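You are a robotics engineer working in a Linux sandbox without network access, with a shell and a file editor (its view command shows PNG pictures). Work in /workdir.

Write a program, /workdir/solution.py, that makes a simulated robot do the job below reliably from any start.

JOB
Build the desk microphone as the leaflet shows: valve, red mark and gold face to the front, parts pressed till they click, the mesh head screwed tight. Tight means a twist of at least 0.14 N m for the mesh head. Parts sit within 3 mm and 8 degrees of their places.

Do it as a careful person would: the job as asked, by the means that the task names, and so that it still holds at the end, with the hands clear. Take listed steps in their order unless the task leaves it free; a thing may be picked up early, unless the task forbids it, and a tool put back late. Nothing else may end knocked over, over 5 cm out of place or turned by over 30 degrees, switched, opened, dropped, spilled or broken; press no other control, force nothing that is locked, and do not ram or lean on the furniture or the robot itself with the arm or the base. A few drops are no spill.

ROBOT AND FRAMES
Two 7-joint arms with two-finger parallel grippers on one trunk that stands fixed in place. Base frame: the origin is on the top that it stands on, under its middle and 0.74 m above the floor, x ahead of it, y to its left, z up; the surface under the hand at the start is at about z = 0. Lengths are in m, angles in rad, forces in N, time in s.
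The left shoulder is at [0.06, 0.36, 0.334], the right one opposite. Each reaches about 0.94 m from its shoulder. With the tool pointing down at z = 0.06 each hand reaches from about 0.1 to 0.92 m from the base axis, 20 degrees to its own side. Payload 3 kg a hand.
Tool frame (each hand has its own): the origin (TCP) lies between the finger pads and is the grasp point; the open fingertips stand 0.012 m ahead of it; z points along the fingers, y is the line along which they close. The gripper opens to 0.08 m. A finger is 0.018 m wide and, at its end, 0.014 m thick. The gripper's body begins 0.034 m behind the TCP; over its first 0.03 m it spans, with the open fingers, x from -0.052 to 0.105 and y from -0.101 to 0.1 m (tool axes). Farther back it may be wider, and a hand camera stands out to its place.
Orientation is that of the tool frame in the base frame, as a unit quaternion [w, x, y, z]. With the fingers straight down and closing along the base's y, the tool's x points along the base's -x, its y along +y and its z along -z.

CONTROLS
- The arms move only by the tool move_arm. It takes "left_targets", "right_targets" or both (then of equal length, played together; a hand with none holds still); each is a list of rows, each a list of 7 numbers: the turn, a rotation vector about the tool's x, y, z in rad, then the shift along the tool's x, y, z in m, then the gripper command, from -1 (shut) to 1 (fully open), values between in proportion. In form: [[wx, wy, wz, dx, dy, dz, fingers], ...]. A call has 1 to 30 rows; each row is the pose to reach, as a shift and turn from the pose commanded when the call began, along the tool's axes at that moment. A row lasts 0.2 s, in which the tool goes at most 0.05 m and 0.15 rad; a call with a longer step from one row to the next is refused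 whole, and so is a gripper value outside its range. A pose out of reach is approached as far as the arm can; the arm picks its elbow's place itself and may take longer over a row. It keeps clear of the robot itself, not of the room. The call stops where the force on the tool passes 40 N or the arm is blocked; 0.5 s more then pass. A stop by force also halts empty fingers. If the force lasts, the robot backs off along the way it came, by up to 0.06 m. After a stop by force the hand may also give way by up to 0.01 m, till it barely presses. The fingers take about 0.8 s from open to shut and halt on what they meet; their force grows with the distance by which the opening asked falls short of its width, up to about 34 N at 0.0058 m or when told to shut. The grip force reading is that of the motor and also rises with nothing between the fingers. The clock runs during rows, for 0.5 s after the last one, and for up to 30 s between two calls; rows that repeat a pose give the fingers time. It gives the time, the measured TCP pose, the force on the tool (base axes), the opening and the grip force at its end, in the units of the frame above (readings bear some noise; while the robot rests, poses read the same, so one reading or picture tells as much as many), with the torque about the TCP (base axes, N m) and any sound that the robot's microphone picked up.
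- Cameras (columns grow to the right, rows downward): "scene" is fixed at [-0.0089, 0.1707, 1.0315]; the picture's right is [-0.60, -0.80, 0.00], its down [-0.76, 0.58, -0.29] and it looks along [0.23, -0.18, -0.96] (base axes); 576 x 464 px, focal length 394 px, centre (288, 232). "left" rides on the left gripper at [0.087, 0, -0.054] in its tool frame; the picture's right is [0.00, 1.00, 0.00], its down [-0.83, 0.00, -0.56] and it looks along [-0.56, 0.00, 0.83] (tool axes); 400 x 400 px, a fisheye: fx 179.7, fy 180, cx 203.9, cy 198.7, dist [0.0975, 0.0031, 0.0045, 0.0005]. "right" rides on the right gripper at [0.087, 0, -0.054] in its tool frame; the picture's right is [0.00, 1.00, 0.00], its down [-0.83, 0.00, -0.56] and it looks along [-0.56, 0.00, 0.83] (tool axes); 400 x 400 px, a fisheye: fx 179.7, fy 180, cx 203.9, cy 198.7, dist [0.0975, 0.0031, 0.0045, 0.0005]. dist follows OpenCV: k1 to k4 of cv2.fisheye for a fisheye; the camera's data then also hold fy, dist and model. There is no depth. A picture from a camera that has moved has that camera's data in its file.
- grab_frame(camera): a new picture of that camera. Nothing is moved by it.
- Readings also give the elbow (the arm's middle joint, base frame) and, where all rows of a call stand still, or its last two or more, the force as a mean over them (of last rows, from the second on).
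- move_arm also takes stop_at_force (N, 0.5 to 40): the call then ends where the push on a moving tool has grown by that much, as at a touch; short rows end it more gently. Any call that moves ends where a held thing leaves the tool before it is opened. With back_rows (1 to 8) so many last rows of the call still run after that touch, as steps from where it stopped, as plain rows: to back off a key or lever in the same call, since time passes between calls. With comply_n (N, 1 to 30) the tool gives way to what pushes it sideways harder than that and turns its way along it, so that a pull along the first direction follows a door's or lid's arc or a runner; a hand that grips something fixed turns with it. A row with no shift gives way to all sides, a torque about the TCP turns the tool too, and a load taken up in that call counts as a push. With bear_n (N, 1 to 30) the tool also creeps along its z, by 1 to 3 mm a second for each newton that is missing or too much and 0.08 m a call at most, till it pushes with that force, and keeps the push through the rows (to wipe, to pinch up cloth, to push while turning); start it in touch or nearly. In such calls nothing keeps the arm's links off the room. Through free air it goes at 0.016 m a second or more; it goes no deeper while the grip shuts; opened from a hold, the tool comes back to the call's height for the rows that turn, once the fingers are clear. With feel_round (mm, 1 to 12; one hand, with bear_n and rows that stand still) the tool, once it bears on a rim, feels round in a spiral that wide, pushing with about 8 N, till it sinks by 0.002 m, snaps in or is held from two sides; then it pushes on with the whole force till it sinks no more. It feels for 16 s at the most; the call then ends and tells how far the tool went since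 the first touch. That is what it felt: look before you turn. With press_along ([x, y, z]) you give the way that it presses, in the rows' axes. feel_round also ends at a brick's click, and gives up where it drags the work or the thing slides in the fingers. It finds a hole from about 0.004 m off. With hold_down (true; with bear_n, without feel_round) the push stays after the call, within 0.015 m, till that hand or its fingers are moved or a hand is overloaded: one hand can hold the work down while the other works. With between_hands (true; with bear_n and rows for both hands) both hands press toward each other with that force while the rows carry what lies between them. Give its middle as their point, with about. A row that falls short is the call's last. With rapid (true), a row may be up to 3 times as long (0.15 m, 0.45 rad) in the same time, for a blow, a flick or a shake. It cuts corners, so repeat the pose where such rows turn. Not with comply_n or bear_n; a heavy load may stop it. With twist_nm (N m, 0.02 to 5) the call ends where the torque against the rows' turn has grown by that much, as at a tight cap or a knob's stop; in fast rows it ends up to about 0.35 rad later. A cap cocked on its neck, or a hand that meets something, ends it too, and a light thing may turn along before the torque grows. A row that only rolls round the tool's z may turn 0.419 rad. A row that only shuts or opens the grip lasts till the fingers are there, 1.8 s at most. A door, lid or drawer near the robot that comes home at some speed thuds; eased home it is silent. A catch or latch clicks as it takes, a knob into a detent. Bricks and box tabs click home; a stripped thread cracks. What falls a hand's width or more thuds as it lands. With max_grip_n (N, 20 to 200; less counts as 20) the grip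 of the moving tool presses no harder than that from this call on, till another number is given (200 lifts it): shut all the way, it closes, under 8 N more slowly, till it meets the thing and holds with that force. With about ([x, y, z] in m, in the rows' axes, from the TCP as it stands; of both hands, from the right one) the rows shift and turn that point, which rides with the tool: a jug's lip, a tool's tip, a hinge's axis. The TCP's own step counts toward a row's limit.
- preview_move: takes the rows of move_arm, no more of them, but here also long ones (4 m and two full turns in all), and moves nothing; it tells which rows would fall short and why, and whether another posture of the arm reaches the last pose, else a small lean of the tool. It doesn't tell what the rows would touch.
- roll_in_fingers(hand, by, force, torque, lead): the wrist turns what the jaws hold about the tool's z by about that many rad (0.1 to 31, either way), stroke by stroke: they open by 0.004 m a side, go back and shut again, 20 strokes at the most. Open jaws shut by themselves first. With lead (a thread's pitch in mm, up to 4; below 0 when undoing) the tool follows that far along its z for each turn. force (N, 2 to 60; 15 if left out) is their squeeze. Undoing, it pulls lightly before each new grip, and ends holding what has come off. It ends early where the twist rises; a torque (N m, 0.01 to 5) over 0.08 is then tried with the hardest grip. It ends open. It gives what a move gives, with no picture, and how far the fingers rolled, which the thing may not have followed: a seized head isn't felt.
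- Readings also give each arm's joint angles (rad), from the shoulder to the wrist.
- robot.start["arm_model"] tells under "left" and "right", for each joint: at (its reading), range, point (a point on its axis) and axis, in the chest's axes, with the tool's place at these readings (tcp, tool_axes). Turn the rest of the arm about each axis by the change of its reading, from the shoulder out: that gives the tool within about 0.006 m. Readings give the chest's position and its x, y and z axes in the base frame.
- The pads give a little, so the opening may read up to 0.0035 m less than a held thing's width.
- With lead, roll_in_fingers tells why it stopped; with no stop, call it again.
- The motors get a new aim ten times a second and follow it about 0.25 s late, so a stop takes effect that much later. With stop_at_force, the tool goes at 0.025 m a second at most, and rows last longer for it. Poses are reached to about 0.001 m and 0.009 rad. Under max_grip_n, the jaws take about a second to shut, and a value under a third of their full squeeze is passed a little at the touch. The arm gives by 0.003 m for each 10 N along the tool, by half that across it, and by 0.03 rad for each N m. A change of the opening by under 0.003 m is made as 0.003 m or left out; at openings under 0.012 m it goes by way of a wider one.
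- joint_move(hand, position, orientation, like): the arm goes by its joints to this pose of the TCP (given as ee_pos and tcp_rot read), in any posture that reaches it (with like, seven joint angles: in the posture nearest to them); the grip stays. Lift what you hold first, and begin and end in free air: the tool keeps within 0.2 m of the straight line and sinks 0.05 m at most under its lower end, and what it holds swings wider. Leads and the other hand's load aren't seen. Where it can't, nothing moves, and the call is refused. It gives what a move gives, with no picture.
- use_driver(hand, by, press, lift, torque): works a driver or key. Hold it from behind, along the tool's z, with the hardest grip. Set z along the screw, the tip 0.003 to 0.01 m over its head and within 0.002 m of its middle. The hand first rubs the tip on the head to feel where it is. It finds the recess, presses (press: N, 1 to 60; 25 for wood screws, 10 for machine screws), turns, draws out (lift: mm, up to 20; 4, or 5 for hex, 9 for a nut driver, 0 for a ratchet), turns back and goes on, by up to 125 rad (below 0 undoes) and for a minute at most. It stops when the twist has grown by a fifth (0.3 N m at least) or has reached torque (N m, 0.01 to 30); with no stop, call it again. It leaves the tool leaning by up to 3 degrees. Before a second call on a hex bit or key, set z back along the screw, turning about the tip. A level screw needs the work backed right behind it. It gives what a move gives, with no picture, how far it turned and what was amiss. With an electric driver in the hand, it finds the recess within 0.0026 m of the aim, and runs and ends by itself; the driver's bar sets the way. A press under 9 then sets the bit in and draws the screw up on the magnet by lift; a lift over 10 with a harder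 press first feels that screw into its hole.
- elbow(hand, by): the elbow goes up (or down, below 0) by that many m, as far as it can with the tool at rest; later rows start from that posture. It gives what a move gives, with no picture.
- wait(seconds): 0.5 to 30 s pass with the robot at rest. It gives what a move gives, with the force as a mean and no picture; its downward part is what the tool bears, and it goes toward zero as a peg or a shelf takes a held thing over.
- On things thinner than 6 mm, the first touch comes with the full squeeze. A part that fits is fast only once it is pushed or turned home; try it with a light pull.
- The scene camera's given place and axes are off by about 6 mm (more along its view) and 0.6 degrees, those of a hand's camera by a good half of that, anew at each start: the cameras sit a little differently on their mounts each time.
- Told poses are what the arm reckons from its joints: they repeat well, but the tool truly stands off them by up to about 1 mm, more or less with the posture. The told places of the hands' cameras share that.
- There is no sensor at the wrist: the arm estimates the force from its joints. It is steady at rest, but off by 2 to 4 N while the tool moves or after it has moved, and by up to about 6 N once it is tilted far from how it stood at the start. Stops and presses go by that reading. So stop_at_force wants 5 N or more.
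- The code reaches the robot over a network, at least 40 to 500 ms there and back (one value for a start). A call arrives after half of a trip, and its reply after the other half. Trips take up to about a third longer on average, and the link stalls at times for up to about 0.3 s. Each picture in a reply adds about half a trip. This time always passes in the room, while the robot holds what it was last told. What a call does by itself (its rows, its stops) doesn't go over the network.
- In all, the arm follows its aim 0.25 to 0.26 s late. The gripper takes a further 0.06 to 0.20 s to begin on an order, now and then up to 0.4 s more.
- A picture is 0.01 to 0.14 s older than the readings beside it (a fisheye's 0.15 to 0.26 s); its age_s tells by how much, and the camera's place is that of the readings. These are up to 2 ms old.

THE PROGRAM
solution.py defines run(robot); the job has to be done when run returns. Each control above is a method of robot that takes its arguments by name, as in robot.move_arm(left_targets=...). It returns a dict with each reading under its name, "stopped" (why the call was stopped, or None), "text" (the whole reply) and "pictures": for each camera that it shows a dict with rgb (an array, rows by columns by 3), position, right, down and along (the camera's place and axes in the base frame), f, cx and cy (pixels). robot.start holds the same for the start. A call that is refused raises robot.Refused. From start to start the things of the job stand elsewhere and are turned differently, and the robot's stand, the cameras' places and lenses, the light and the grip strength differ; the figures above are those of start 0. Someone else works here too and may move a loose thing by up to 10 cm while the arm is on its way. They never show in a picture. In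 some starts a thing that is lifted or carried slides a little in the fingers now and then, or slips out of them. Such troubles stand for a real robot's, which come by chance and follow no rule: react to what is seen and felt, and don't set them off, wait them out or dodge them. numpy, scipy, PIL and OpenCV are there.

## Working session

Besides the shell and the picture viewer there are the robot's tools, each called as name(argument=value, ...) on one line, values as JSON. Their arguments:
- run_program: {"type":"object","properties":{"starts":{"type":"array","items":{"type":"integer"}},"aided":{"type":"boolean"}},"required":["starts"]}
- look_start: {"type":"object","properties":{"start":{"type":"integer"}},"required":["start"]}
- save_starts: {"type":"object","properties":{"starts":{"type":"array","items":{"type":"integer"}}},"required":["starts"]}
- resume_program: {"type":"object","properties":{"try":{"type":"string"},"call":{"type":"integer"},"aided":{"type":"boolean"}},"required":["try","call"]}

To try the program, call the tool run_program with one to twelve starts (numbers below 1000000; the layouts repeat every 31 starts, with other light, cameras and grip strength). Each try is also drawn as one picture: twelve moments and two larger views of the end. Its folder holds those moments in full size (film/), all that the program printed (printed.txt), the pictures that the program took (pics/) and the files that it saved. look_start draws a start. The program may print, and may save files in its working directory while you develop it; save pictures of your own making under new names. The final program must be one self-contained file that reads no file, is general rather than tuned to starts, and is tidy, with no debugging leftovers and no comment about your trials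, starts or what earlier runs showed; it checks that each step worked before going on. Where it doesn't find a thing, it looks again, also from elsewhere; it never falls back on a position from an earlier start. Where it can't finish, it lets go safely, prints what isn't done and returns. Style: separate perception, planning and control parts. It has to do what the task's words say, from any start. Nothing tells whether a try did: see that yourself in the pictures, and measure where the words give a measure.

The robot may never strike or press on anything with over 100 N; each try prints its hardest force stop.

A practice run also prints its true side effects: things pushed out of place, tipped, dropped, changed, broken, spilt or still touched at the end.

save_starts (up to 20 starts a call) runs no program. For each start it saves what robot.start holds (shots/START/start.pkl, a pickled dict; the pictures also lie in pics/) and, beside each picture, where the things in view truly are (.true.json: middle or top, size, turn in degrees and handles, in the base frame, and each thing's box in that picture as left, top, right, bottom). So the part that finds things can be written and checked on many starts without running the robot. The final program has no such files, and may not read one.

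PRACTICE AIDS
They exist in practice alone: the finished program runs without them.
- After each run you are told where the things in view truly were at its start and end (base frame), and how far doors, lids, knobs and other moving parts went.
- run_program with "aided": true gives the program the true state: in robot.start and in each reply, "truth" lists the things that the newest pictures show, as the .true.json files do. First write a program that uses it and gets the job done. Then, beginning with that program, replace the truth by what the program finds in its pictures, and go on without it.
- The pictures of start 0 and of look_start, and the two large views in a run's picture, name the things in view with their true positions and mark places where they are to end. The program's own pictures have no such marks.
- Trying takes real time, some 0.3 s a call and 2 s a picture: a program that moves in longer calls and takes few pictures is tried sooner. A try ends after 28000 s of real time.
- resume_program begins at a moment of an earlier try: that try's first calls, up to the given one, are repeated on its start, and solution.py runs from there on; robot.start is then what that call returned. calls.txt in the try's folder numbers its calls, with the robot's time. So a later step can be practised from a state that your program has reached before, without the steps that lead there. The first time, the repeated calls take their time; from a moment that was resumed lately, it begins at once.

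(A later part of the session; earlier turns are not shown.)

resume_program(try="012_start9", call=319, aided=true)

```text
start 9: the program ran to its end; ended at 686 s after 64 calls; force stops 0; side effects: none; picture: runs/013_start9/film.png
truly, at the start (base frame, m): microphone foot middle [0.248, -0.082, 0.025], turned -92.0 degrees; damper ring middle [0.221, 0.07, 0.005], turned -89.0 degrees; green amplifier board middle [0.32, -0.21, 0.036], turned -90.0 degrees; body sleeve middle [0.332, 0.309, 0.035], turned -115.0 degrees; transformer can middle [0.285, 0.079, 0.016], turned -106.0 degrees; microphone frame middle [0.128, -0.164, 0.041], turned -103.0 degrees; glass valve middle [0.315, -0.275, 0.038], turned -90.0 degrees; head plate middle [0.252, -0.234, 0.011], turned -62.0 degrees; gold capsule middle [0.315, -0.33, 0.037], turned -90.0 degrees; mesh head middle [0.144, 0.108, 0.032], turned -118.0 degrees; cream knob middle [0.297, 0.129, 0.009], turned -79.0 degrees; cream knob middle [0.243, 0.221, 0.009], turned -117.0 degrees; pop screen middle [0.315, -0.405, 0.091], turned -90.0 degrees; microphone leaflet middle [0.563, 0.107, 0.133], turned -86.0 degrees
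truly, at the end (base frame, m): microphone foot middle [0.246, -0.08, 0.025], turned -96.0 degrees; damper ring middle [0.258, -0.081, 0.033], turned -111.0 degrees; body sleeve middle [0.258, -0.081, 0.091], turned -130.0 degrees; transformer can middle [0.289, -0.03, 0.046], turned -125.0 degrees; microphone frame middle [0.258, -0.081, 0.079], turned -96.0 degrees; head plate middle [0.259, -0.081, 0.131], turned 146.0 degrees; mesh head middle [0.258, -0.081, 0.167], turned 101.0 degrees; cream knob middle [0.297, 0.129, 0.009], turned -79.0 degrees; cream knob middle [0.243, 0.221, 0.009], turned -117.0 degrees; pop screen middle [0.315, -0.405, 0.091], turned -90.0 degrees; microphone leaflet middle [0.563, 0.107, 0.133], turned -86.0 degrees
4, 0.08] gap 67.3 grip 0.0 ['fingers rolled: 0.035', 'strokes: 2']
    [('foot', -91.0, 0.025), ('sleeve', -121.0, 0.091), ('frame', -92.0, 0.079), ('plate', -92.0, 0.131), ('head', -134.0, 0.167)]
  stop: the twist at the wrist rose to the torque asked for
roll 0.30      t 590.4 pos [260.3 -82.6 176.1] F [-0.4  0.9 -0.5] M [-0.12, -0.16, 0.02] gap 68.0 grip 0.1 ['fingers rolled: 0.035', 'strokes: 2']
    [('foot', -92.0, 0.025), ('sleeve', -122.0, 0.091), ('frame', -92.0, 0.079), ('plate', -92.0, 0.131), ('head', -134.0, 0.167)]
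  stop: the twist at the wrist rose to the torque asked for
roll 0.35      t 604.3 pos [260.5 -82.8 176.1] F [-0.5 -0.3  0.8] M [0.09, -0.02, -0.13] gap 68.0 grip 0.0 ['fingers rolled: 0.017', 'strokes: 2']
    [('foot', -92.0, 0.025), ('sleeve', -122.0, 0.091), ('frame', -92.0, 0.079), ('plate', -93.0, 0.131), ('head', -136.0, 0.167)]
  stop: the twist at the wrist rose to the torque asked for
roll 0.40      t 618.1 pos [261.3 -83.1 175.7] F [-0.6  0.9  0. ] M [-0.15, -0.26, -0.09] gap 67.3 grip 0.0 ['fingers rolled: 0.017', 'strokes: 2']
    [('foot', -92.0, 0.025), ('sleeve', -122.0, 0.091), ('frame', -93.0, 0.079), ('plate', -93.0, 0.131), ('head', -136.0, 0.167)]
  stop: the twist at the wrist rose to the torque asked for
roll 0.50      t 632.6 pos [261.  -84.1 176.1] F [0.1 0.4 0.8] M [-0.02, 0.03, -0.1] gap 67.7 grip 0.0 ['fingers rolled: 0.14', 'strokes: 2']
    [('foot', -93.0, 0.025), ('sleeve', -122.0, 0.091), ('frame', -93.0, 0.079), ('plate', -93.0, 0.131), ('head', -137.0, 0.167)]
  stop: the twist at the wrist rose to the torque asked for
roll 0.60      t 654.3 pos [260.9 -81.9 176.1] F [-0.9  0.4  0.2] M [0.01, -0.1, -0.12] gap 67.0 grip 0.1 ['fingers rolled: 0.14', 'strokes: 2']
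    [('foot', -93.0, 0.025), ('sleeve', -123.0, 0.091), ('frame', -94.0, 0.079), ('plate', -94.0, 0.131), ('head', -137.0, 0.167)]
  stop: it has come off its thread and is still held
roll 0.80      t 661.7 pos [260.6 -82.7 176.5] F [0.6 0.6 0.1] M [-0.06, -0.14, -0.08] gap 53.0 grip 20.0 ['heard: pop', 'fingers rolled: 0.716', 'strokes: 1']
    [('foot', -96.0, 0.025), ('sleeve', -125.0, 0.091), ('frame', -96.0, 0.079), ('plate', -99.0, 0.131), ('head', -143.0, 0.167)]
roll 1.00      t 684.1 pos [260.6 -82.1 176.4] F [0.3 0.6 0.1] M [-0.02, -0.04, -0.1] gap 67.3 grip 0.1 ['fingers rolled: 2.007', 'strokes: 3']
    [('foot', -96.0, 0.025), ('sleeve', -130.0, 0.091), ('frame', -96.0, 0.079), ('plate', 146.0, 0.131), ('head', 101.0, 0.167)]
```

```bash
cd /workdir; ls; ls src dev runs; wc -l src/* dev/*.py
```

```text
dev
pics
runs
shots
solution.py
src
start0
dev:
E009.pkl
__pycache__
a.txt
b.txt
body.py
build.py
cam.py
exp.py
fit0.py
geo.py
kin.py
lib.py
look.py
m.png
m2.png
par.pkl
par2.pkl
plan0.py
rig.py
sheet.py
t1.py
t2.py
t3.py
t4.py
t5.py
t6.py
t7.py
t8.py
t9.py

runs:
003_start3
004_start3
005_start3
006_start3
007_start3
008_start9
009_start9
010_start9
011_start9
012_start9
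013_start9

src:
0_head.py
1_geometry.py
2_kit.py
3_perception.py
4_planning.py
5_control.py
    23 src/0_head.py
   197 src/1_geometry.py
    67 src/2_kit.py
   125 src/3_perception.py
   345 src/4_planning.py
    92 src/5_control.py
    26 dev/body.py
     6 dev/build.py
    72 dev/cam.py
   113 dev/exp.py
    93 dev/fit0.py
    34 dev/geo.py
    31 dev/kin.py
   859 dev/lib.py
    34 dev/look.py
    87 dev/plan0.py
    39 dev/rig.py
    10 dev/sheet.py
     9 dev/t1.py
    22 dev/t2.py
    10 dev/t3.py
    13 dev/t4.py
     6 dev/t5.py
     7 dev/t6.py
     7 dev/t7.py
    23 dev/t8.py
     9 dev/t9.py
  2359 total
```

```bash
cd /workdir; cat src/0_head.py src/1_geometry.py src/2_kit.py
```

```text
"""Builds the desk microphone of the leaflet with a two-armed robot.

The file has six parts:
  geometry    poses and simple solids
  the kit     shape, grip and seat of every part, in the leaflet's order
  perception  finds the parts in pictures and fits their shapes to the edges seen
  planning    arm postures, clearances, grips and routes
  control     the robot's calls, as moves of one hand
  the job     fetch, align, press and check, part by part

Lengths are in metres, except in the tables of solids, which are in millimetres.
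A thing's own frame has its origin in the middle of its underside, x to its back and z up.
"""
import math
from dataclasses import dataclass, field

import cv2
import numpy as np
from scipy.spatial.transform import Rotation

MM = 1e-3
UP = np.array([0.0, 0.0, 1.0])
HANDS = ("left", "right")
# ======================================================================================
# Geometry
# ======================================================================================

def pose(position=(0, 0, 0), turn=(0, 0, 0)):
    """A 4 x 4 pose from a position and a rotation vector."""
    matrix = np.eye(4)
    matrix[:3, :3] = Rotation.from_rotvec(turn).as_matrix()
    matrix[:3, 3] = position
    return matrix


def standing(x, y, yaw=0.0, z=0.0):
    return pose((x, y, z), (0, 0, yaw))


def raised(matrix, height):
    return pose(UP * height) @ matrix


def nudged(matrix, change):
    """The pose shifted by change[:3] and turned about its origin by change[3:], in outer axes."""
    result = pose(turn=change[3:]) @ matrix
    result[:3, 3] = matrix[:3, 3] + change[:3]
    return result


def inverse(matrix):
    return np.linalg.inv(matrix)


def carried(matrix, points):
    return points @ matrix[:3, :3].T + matrix[:3, 3]


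def turn_of(matrix):
    return Rotation.from_matrix(matrix[:3, :3]).as_rotvec()


def yaw_of(matrix):
    return math.atan2(matrix[1, 0], matrix[0, 0])


def lean_of(matrix):
    return math.acos(np.clip(matrix[2, 2], -1, 1))


def wrapped(angle):
    return (angle + math.pi) % (2 * math.pi) - math.pi


def length(vectors):
    return np.linalg.norm(vectors, axis=-1)


def unit(vectors):
    return vectors / (length(vectors)[..., None] + 1e-12)


def excess_distance(excess):
    """Signed distance from a solid, given how far points lie beyond each pair of its faces."""
    return length(np.maximum(excess, 0)) + np.minimum(excess.max(-1), 0)


def slab_span(start, step, half):
    """The stretch of the lines start + t * step that lies within +-half."""
    step = np.where(np.abs(step) < 1e-12, 1e-12, step)
    ends = (-half - start) / step, (half - start) / step
    return np.minimum(*ends), np.maximum(*ends)


def circle_span(start, step, radius):
    """The stretch of the plane lines start + t * step that lies within a circle."""
    a = (step ** 2).sum(-1) + 1e-18
    middle = -(start * step).sum(-1) / a
    square = middle ** 2 - ((start ** 2).sum(-1) - radius ** 2) / a
    half = np.sqrt(np.maximum(square, 0))
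    return middle - half, middle + half


class Round:
    """A cylinder or tube from z0 to z1 along the z of its frame.

    show names the edges that pictures show well: t top rim, b bottom rim, s sides,
    h upper rim of the hole, l lower rim of the hole.
    """

    def __init__(self, x, y, z0, z1, radius, hole=0, show="", frame=np.eye(4)):
        self.pose = frame @ pose((x * MM, y * MM, (z0 + z1) / 2 * MM))
        self.half, self.radius, self.hole, self.show = (z1 - z0) / 2 * MM, radius * MM, hole * MM, show
        self.extent = np.array([self.radius, self.radius, self.half])

    def distance(self, points):
        points = (points - self.pose[:3, 3]) @ self.pose[:3, :3]
        reach = np.hypot(points[..., 0], points[..., 1]) - self.radius
        return excess_distance(np.stack([reach, np.abs(points[..., 2]) - self.half], -1))

    def hides(self, points, eye, grow):
        start = (points - self.pose[:3, 3]) @ self.pose[:3, :3]
        step = (eye - points) @ self.pose[:3, :3]
        near, far = circle_span(start[:, :2], step[:, :2], self.radius + grow)
        low, high = slab_span(start[:, 2], step[:, 2], max(self.half + grow, 0))
        near, far = np.maximum(np.maximum(near, low), 0), np.minimum(np.minimum(far, high), 1)
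        if not self.hole:
            return near < far
        hole_near, hole_far = circle_span(start[:, :2], step[:, :2], self.hole - grow)
        return (near < far) & ((near < hole_near) | (far > hole_far))

    def edges(self, eye, spacing):
        """Points on the edges as seen from eye, and the edges' directions there."""
        eye = (eye - self.pose[:3, 3]) @ self.pose[:3, :3]
        points, directions = [np.zeros((0, 3))], [np.zeros((0, 3))]
        rims = {"t": (self.half, self.radius), "b": (-self.half, self.radius),
                "h": (self.half, self.hole), "l": (-self.half, self.hole)}
        for z, radius in (rims[name] for name in self.show if name in rims):
            angle = np.linspace(0, 2 * math.pi, max(12, int(2 * math.pi * radius / spacing)), endpoint=False)
            outward = np.stack([np.cos(angle), np.sin(angle), 0 * angle], 1)
            points.append(outward * radius + UP * z)
            directions.append(np.cross(UP, outward))
        if "s" in self.show and length(eye[:2]) > 1.2 * self.radius:
            heights = spread(self.half, spacing)[:, None] * UP
            for side in (1, -1):
                angle = math.atan2(eye[1], eye[0]) + side * math.acos(self.radius / length(eye[:2]))
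                points.append(heights + self.radius * np.array([math.cos(angle), math.sin(angle), 0]))
                directions.append(np.tile(UP, (len(heights), 1)))
        return carried(self.pose, np.vstack(points)), np.vstack(directions) @ self.pose[:3, :3].T


class Block:
    """A box of given depth (x) and width (y) from z0 to z1, its edges rounded by bevel.

    show names the edges that pictures show well: t top, b bottom, s upright ones.
    With o, only those of them count that lie on the box's outline.
    """

    def __init__(self, x, y, z0, z1, depth, width, bevel=0, show="", frame=np.eye(4)):
        self.pose = frame @ pose((x * MM, y * MM, (z0 + z1) / 2 * MM))
        self.half, self.bevel, self.show = np.array([depth, width, z1 - z0]) / 2 * MM, bevel * MM, show
        self.extent = self.half

    def distance(self, points):
        return excess_distance(np.abs((points - self.pose[:3, 3]) @ self.pose[:3, :3]) - self.half)

    def hides(self, points, eye, grow):
        start = (points - self.pose[:3, 3]) @ self.pose[:3, :3]
        half = np.maximum(self.half + grow - 0.3 * self.bevel, 0)
        near, far = slab_span(start, (eye - points) @ self.pose[:3, :3], half)
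        return np.maximum(near.max(1), 0) < np.minimum(far.min(1), 1)

    def edges(self, eye, spacing):
        """Points on the edges as seen from eye, and the edges' directions there."""
        eye = (eye - self.pose[:3, 3]) @ self.pose[:3, :3]
        core = self.half - self.bevel
        points, directions = [np.zeros((0, 3))], [np.zeros((0, 3))]
        for along, (a, b) in enumerate(((1, 2), (0, 2), (0, 1))):
            for side_a, side_b in ((1, 1), (1, -1), (-1, 1), (-1, -1)):
                faces_seen = int(side_a * eye[a] > self.half[a]) + int(side_b * eye[b] > self.half[b])
                name = "s" if along == 2 else "t" if side_b > 0 else "b"
                if name not in self.show or faces_seen == 0 or ("o" in self.show and faces_seen == 2):
                    continue
                direction = np.eye(3)[along]
                line = spread(core[along], spacing)[:, None] * direction
                line[:, a], line[:, b] = side_a * core[a], side_b * core[b]
                outward = unit(np.cross(direction, eye - line))
                outward *= np.sign(outward[:, a] * side_a + outward[:, b] * side_b)[:, None]
                points.append(line + outward * self.bevel)
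                directions.append(np.tile(direction, (len(line), 1)))
        return carried(self.pose, np.vstack(points)), np.vstack(directions) @ self.pose[:3, :3].T


def spread(half, spacing):
    """Evenly spaced places within +-half that keep away from both ends."""
    count = max(1, round(2 * half / spacing))
    return np.linspace(-half, half, count + 2)[1:-1]


@dataclass
class Body:
    """Solids that move together."""
    solids: list
    pose: np.ndarray = field(default_factory=lambda: np.eye(4))

    def distance(self, points):
        points = carried(inverse(self.pose), points)
        return np.min([solid.distance(points) for solid in self.solids], 0)

    def bounds(self):
        """The lowest and the highest corner of a box around the body, in the outer axes."""
        poses = [self.pose @ solid.pose for solid in self.solids]
        middles = np.array([place[:3, 3] for place in poses])
        halves = np.array([np.abs(place[:3, :3]) @ solid.extent for place, solid in zip(poses, self.solids)])
        return (middles - halves).min(0), (middles + halves).max(0)

    def hides(self, points, eye, grow):
        into = inverse(self.pose)
        points, eye = carried(into, points), carried(into, eye)
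        return np.any([solid.hides(points, eye, grow) for solid in self.solids], 0)
# ======================================================================================
# The kit
# ======================================================================================

FACING = pose(turn=(0, math.pi / 2, 0))  # for solids whose axis runs from front to back
ANY_SIDE = tuple(range(0, 360, 15))


@dataclass(frozen=True, eq=False)
class Part:
    name: str
    solids: list
    seat: tuple = (0, 0, 0)      # its place when home, in the foot's frame (mm)
    entry: float = 0             # how far above the seat it meets what takes it (mm)
    grip: tuple = (0, 0, 0)      # where the fingers hold it (mm)
    width: float = 0             # its width there (mm)
    headings: tuple = ANY_SIDE   # from where the hand may take it (degrees)
    keyed: bool = False          # whether its turn about z matters
    sunk: float = 0              # how deep it stands in the rack (mm)

    def at(self, place):
        return Body(self.solids, place)


FOOT = Part("foot", [
    Block(0, 0, 0, 28, 124.5, 151.7, bevel=4, show="to"), Round(38, 54, 27, 28.2, 16, show="t"),
    Round(38, 54, 28, 35, 6, show="sb"), Round(12, 0, 28, 38, 10.4, show="ts"), Block(12, 0, 38, 50, 10, 10),
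    Block(-47, 0, 28, 44, 16, 16, show="t"), Round(-40, 54, 28, 44, 2.5), Round(-40, -54, 28, 44, 2.5)], keyed=True)
RING = Part("damper ring", [Round(0, 0, 0, 10, 25, hole=11, show="tbsh")],
            seat=(12, 0, 28), entry=22, grip=(0, 0, 14), width=50)
CAN = Part("transformer can", [Round(0, 0, 0, 32, 15, show="tbs")],
           seat=(38, 54, 28), entry=8, grip=(0, 0, 24), width=30)
FRAME = Part("frame", [
    Round(0, 0, 0, 18, 27, show="bs"), Round(0, 0, 18, 22, 24), Round(-12, 0, 22, 28, 10, hole=4.7, show="th"),
    Block(6, 19.8, 22, 82, 8, 5.4, show="so"), Block(6, -19.8, 22, 82, 8, 5.4, show="so")],
    seat=(12, 0, 38), entry=12, grip=(6, 0, 68), width=45, headings=(0, 180), keyed=True)
BOARD = Part("green board", [Block(0, 0, 0, 56, 1.6, 40, show="tso"), Block(3.5, 0, 15, 35, 5.5, 27)],
             seat=(18, 0, 60), entry=60, grip=(0, 0, 50), width=1.6, headings=(90, 270), keyed=True, sunk=12)
VALVE = Part("glass valve", [Round(0, 0, 0, 5, 4.5), Round(0, 0, 5, 10, 9, show="bs"), Round(0, 0, 10, 42, 9.3, show="s")],
             seat=(0, 0, 60), entry=6, grip=(0, 0, 36), width=19, sunk=5)
SLEEVE = Part("body sleeve", [Round(0, 0, 0, 70, 27, hole=25, show="tbsh")],
              seat=(12, 0, 56), entry=64, grip=(0, 0, 58), width=54)
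PLATE = Part("head plate", [
    Round(0, 0, 0, 6, 24.5), Round(0, 0, 6, 15, 27, show="tbs"), Round(0, 0, 15, 21, 23.5, show="t"),
    Block(0, 0, 20, 21.1, 4, 9, show="t"), Block(-17.5, 0, 20, 21.1, 9, 6.5, show="t")],
    seat=(12, 0, 120), entry=6, grip=(0, 0, 19), width=54, keyed=True)
CAPSULE = Part("gold capsule", [
    Block(0, 0, 0, 8, 3.6, 8.6), Block(0, 0, 8, 18, 10, 15, show="so"), Round(-33, 0, -6, 6, 16, show="tbs", frame=FACING)],
    seat=(12, 0, 133), entry=8, grip=(0, 0, 38), width=12, headings=(90, 270), keyed=True, sunk=8)
HEAD = Part("mesh head", [Round(0, 0, 0, 55, 27, show="bs"), Round(0, 0, 55, 63, 17)],
            seat=(12, 0, 135), entry=48, grip=(0, 0, 45), width=54)
KNOB_SOLIDS = [Round(0, 0, 0, 17, 11, show="tbs")]
KNOBS = [Part(f"{label} knob", KNOB_SOLIDS, seat=(-40, side, 31), entry=13, grip=(0, 0, 16), width=22)
         for label, side in (("gain", 54), ("phones", -54))]
SCREEN = Part("pop screen", [
    Block(0, 0, 0, 75, 5, 5, show="so"), Block(0, 0, 15, 17, 11, 14, show="t"), Block(0, 0, 75, 103, 10, 24, show="sbo"),
    Round(-137, 0, -2.5, 2.5, 35, show="tb", frame=FACING)],
    seat=(-47, 0, 29), entry=15, grip=(0, 0, 160), width=5, headings=(90, 270), keyed=True, sunk=15)
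STEPS = [RING, CAN, FRAME, BOARD, VALVE, SLEEVE, PLATE, CAPSULE, HEAD, *KNOBS, SCREEN]

GRIPPER = [Block(0, 0, -100, -34, 44, 204)]


def gripper_solids(gap):
    side = gap / 2 / MM
    return GRIPPER + [Block(0, sign * (side + out), z0, z1, depth, width) for sign in (1, -1)
                      for out, z0, z1, depth, width in ((7, -8, 12, 18, 14), (15, -34, -6, 21, 24))]
```

```bash
cd /workdir; cat src/3_perception.py src/5_control.py
```

```text
# ======================================================================================
# Perception
# ======================================================================================

class View:
    """A picture and its camera. mount takes the camera's told pose to its true one."""

    def __init__(self, picture, mount=np.eye(4), blockers=()):
        axes = np.column_stack([picture["right"], picture["down"], picture["along"]])
        self.told = pose(picture["position"], Rotation.from_matrix(axes).as_rotvec())
        self.pose, self.blockers = self.told @ mount, list(blockers)
        self.focal = np.array([picture["f"], picture.get("fy", picture["f"])])
        self.centre = np.array([picture["cx"], picture["cy"]])
        self.lens = np.array(picture["dist"]) if picture.get("model") == "fisheye" else None
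        self.rgb = np.asarray(picture["rgb"], np.float32) / 255
        self.tones = cv2.GaussianBlur(np.sqrt(self.rgb + 0.01) * 255, (0, 0), 0.7)

    @property
    def eye(self):
        return self.pose[:3, 3]

    def project(self, points, camera=None):
        camera = self.pose if camera is None else camera
        local = (points - camera[:3, 3]) @ camera[:3, :3]
        if self.lens is None:
            return self.centre + self.focal * local[..., :2] / np.maximum(local[..., 2:], 1e-6)
        radius = length(local[..., :2]) + 1e-12
        angle = np.arctan2(radius, local[..., 2])
        bent = angle * (1 + np.polyval([*self.lens[::-1], 0], angle ** 2))
        return self.centre + self.focal * local[..., :2] * (bent / radius)[..., None]

    def covers(self, pixels):
        size = np.array(self.rgb.shape[1::-1])
        inside = ((pixels > 3) & (pixels < size - 4)).all(-1)
        return inside if self.lens is None else inside & (length(pixels - self.centre) < 205)

    def sees(self, points, own=()):
        """Which points are in the picture, clear of the blockers and not behind the bodies they lie on."""
        seen = self.covers(self.project(points))
        for body, grow in [(body, 1.5 * MM) for body in self.blockers] + [(body, -0.15 * MM) for body in own]:
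            seen &= ~body.hides(points, self.eye, grow)
        return seen

    def outline(self, body, spacing=4):
        """The body's visible edges, a point every few pixels: points and directions in its own frame."""
        eye = carried(inverse(body.pose), self.eye)
        edges = [solid.edges(eye, spacing * length(eye - solid.pose[:3, 3]) / self.focal[0])
                 for solid in body.solids if solid.show]
        points, directions = (np.vstack(column) for column in zip(*edges))
        seen = self.sees(carried(body.pose, points), [body])
        return points[seen], directions[seen]

    def normals(self, points, directions):
        along = unit(self.project(points + 0.1 * MM * directions) - self.project(points))
        return np.stack([-along[..., 1], along[..., 0]], -1)

    def nearest_edges(self, pixels, normals, reach):
        """The strongest edge within reach of each pixel along its normal, and a weight for it."""
        steps = np.arange(-reach - 1, reach + 1.01, 0.25)
        lines = pixels[:, None] + normals[:, None] * steps[:, None]
        aside = normals[:, None, ::-1] * (1, -1)
        tones = sum(sample(self.tones, lines + k * aside, cv2.INTER_CUBIC) for k in (-1, 0, 1)) / 3
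        slope, steps = length(tones[:, 4:] - tones[:, :-4]), steps[3:-3]
        before, here, after = slope[:, :-2], slope[:, 1:-1], slope[:, 2:]
        merit = np.where((here >= before) & (here > after), here * np.exp(-(steps / reach) ** 2), 0)
        best = np.arange(len(pixels)), merit.argmax(1)
        curvature = np.minimum(before[best] - 2 * here[best] + after[best], -1e-6)
        offset = steps[best[1]] + np.clip(0.125 * (before[best] - after[best]) / curvature, -0.25, 0.25)
        return pixels + normals * offset[:, None], np.clip((here[best] - 3) / 9, 0, 1) * (merit[best] > 0)


def sample(image, pixels, method=cv2.INTER_LINEAR):
    """The image's values at a two-dimensional array of pixels."""
    return cv2.remap(image, pixels.astype(np.float32), None, method, borderMode=cv2.BORDER_REPLICATE)


@dataclass
class Fit:
    pose: np.ndarray
    mount: np.ndarray   # further correction of the camera's pose
    support: float      # share of the visible edge points that the pictures bear out
    count: int          # number of visible edge points


def freedom(x=0.0, y=0.0, z=0.0, roll=0.0, pitch=0.0, yaw=0.0, axes=np.eye(4)):
    """How far a pose may well be off: one row for each way in which it may shift or turn."""
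    rows = np.diag([x, y, z, roll, pitch, yaw]) @ np.kron(np.eye(2), axes[:3, :3].T)
    return rows[rows.any(1)]


def fit(views, body, free, mount_free=freedom(), reaches=(4, 3, 2, 1.5, 1.5)):
    """Moves a body, and the camera on its mount, until the body's edges meet those in the views."""
    amounts = np.zeros(len(free) + len(mount_free))

    def arranged(amounts):
        mount = amounts[len(free):] @ mount_free
        return nudged(body.pose, amounts[:len(free)] @ free), pose(mount[:3], mount[3:])

    def misfit(amounts):
        place, mount = arranged(amounts)
        return np.concatenate([((view.project(carried(place, points), view.pose @ mount) - found) * normals).sum(1)
                               for view, points, found, normals, _ in matches])

    for reach in reaches:
        (place, mount), matches = arranged(amounts), []
        for view in views:
            seen_as = view.pose @ inverse(view.pose @ mount) @ place
            points, directions = view.outline(Body(body.solids, seen_as))
            if len(points):
                outer = carried(seen_as, points)
                normals = view.normals(outer, directions @ seen_as[:3, :3].T)
                found, weights = view.nearest_edges(view.project(outer), normals, reach)
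                matches.append((view, points, found, normals, weights))
        if not matches:
            return Fit(body.pose, np.eye(4), 0.0, 0)
        errors, weights = misfit(amounts), np.concatenate([match[4] for match in matches])
        slopes = np.column_stack([(misfit(amounts + step) - errors) / 0.01 for step in 0.01 * np.eye(len(amounts))])
        change = np.zeros_like(amounts)
        for _ in range(8):
            trust = weights / (1 + ((errors + slopes @ change) / (0.3 * reach)) ** 2)
            change = -np.linalg.solve(slopes.T @ (slopes * trust[:, None]) + np.eye(len(amounts)),
                                      slopes.T @ (trust * errors) + amounts)
        amounts = amounts + change
    borne_out = (np.abs(misfit(amounts)) < 0.9) * np.minimum(2 * weights, 1)
    return Fit(*arranged(amounts), float(borne_out.mean()), len(weights))
# ======================================================================================
# Control
# ======================================================================================

class Trouble(Exception):
    """A step went wrong in a way that calls for a fresh look and another try."""


class Rig:
    """The robot and its latest readings."""

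    def __init__(self, robot):
        self.robot, self.readings = robot, robot.start
        self.arms = {hand: Arm(self, hand) for hand in HANDS}

    def call(self, control, **arguments):
        self.readings = getattr(self.robot, control)(**arguments)
        return self.readings

    def picture(self, camera):
        return self.robot.grab_frame(camera=camera)["pictures"][camera]


class Arm:
    """One arm. aim is the tool pose last commanded, which the robot holds to within its friction."""

    def __init__(self, rig, hand):
        self.rig, self.hand = rig, hand
        self.aim, self.opening = self.tool, self.gap

    def reading(self, name):
        return self.rig.readings[f"{self.hand}_{name}"]

    @property
    def tool(self):
        w, x, y, z = self.reading("tcp_rot")
        return pose(self.reading("ee_pos"), Rotation.from_quat([x, y, z, w]).as_rotvec())

    @property
    def joints(self):
        return np.array(self.reading("joint angles"))

    @property
    def gap(self):
        return self.reading("finger_gap")

    @property
    def force(self):
        return np.array(self.reading("wrist_force"))

    def row(self, tool):
        change = inverse(self.aim) @ tool
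        fingers = min(1.0, max(-1.0, self.opening / 0.04 - 1))
        return [*map(float, turn_of(change)), *map(float, change[:3, 3]), fingers]

    def play(self, tools, **options):
        """Runs one call through tool poses. Returns why it stopped, or None."""
        reply = self.rig.call("move_arm", **{f"{self.hand}_targets": [self.row(t) for t in tools]}, **options)
        self.aim = self.tool if reply["stopped"] else tools[-1]
        return reply["stopped"]

    def move(self, goal, speed=0.15, dwell=0, **options):
        """Moves the tool straight to a pose. Returns why it stopped, or None."""
        start = self.aim
        shift, turn = goal[:3, 3] - start[:3, 3], turn_of(goal @ inverse(start))
        count = max(1, math.ceil(length(shift) / (0.2 * speed)), math.ceil(length(turn) / 0.12))
        tools = [nudged(start, np.concatenate([shift, turn]) * k / count) for k in range(1, count + 1)]
        tools += [goal] * dwell
        for first in range(0, len(tools), 30):
            if stopped := self.play(tools[first:first + 30], **options):
                return stopped
        return None

    def fingers(self, opening, **options):
        self.opening = opening
        return self.play([self.aim], **options)

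    def swing(self, joints):
        """Moves by the joints to a posture. Returns why it stopped, or None."""
        tool = arm_frames(self.hand, joints)[TOOL]
        x, y, z, w = Rotation.from_matrix(tool[:3, :3]).as_quat().tolist()
        reply = self.rig.call("joint_move", hand=self.hand, position=tool[:3, 3].tolist(),
                              orientation=[w, x, y, z], like=np.asarray(joints).tolist())
        self.aim = self.tool if reply["stopped"] else tool
        return reply["stopped"]

    def follow(self, path):
        for goal in path:
            for leg in direct_legs(self.hand, self.joints, goal):
                if stopped := self.swing(leg):
                    return stopped
        return None
```

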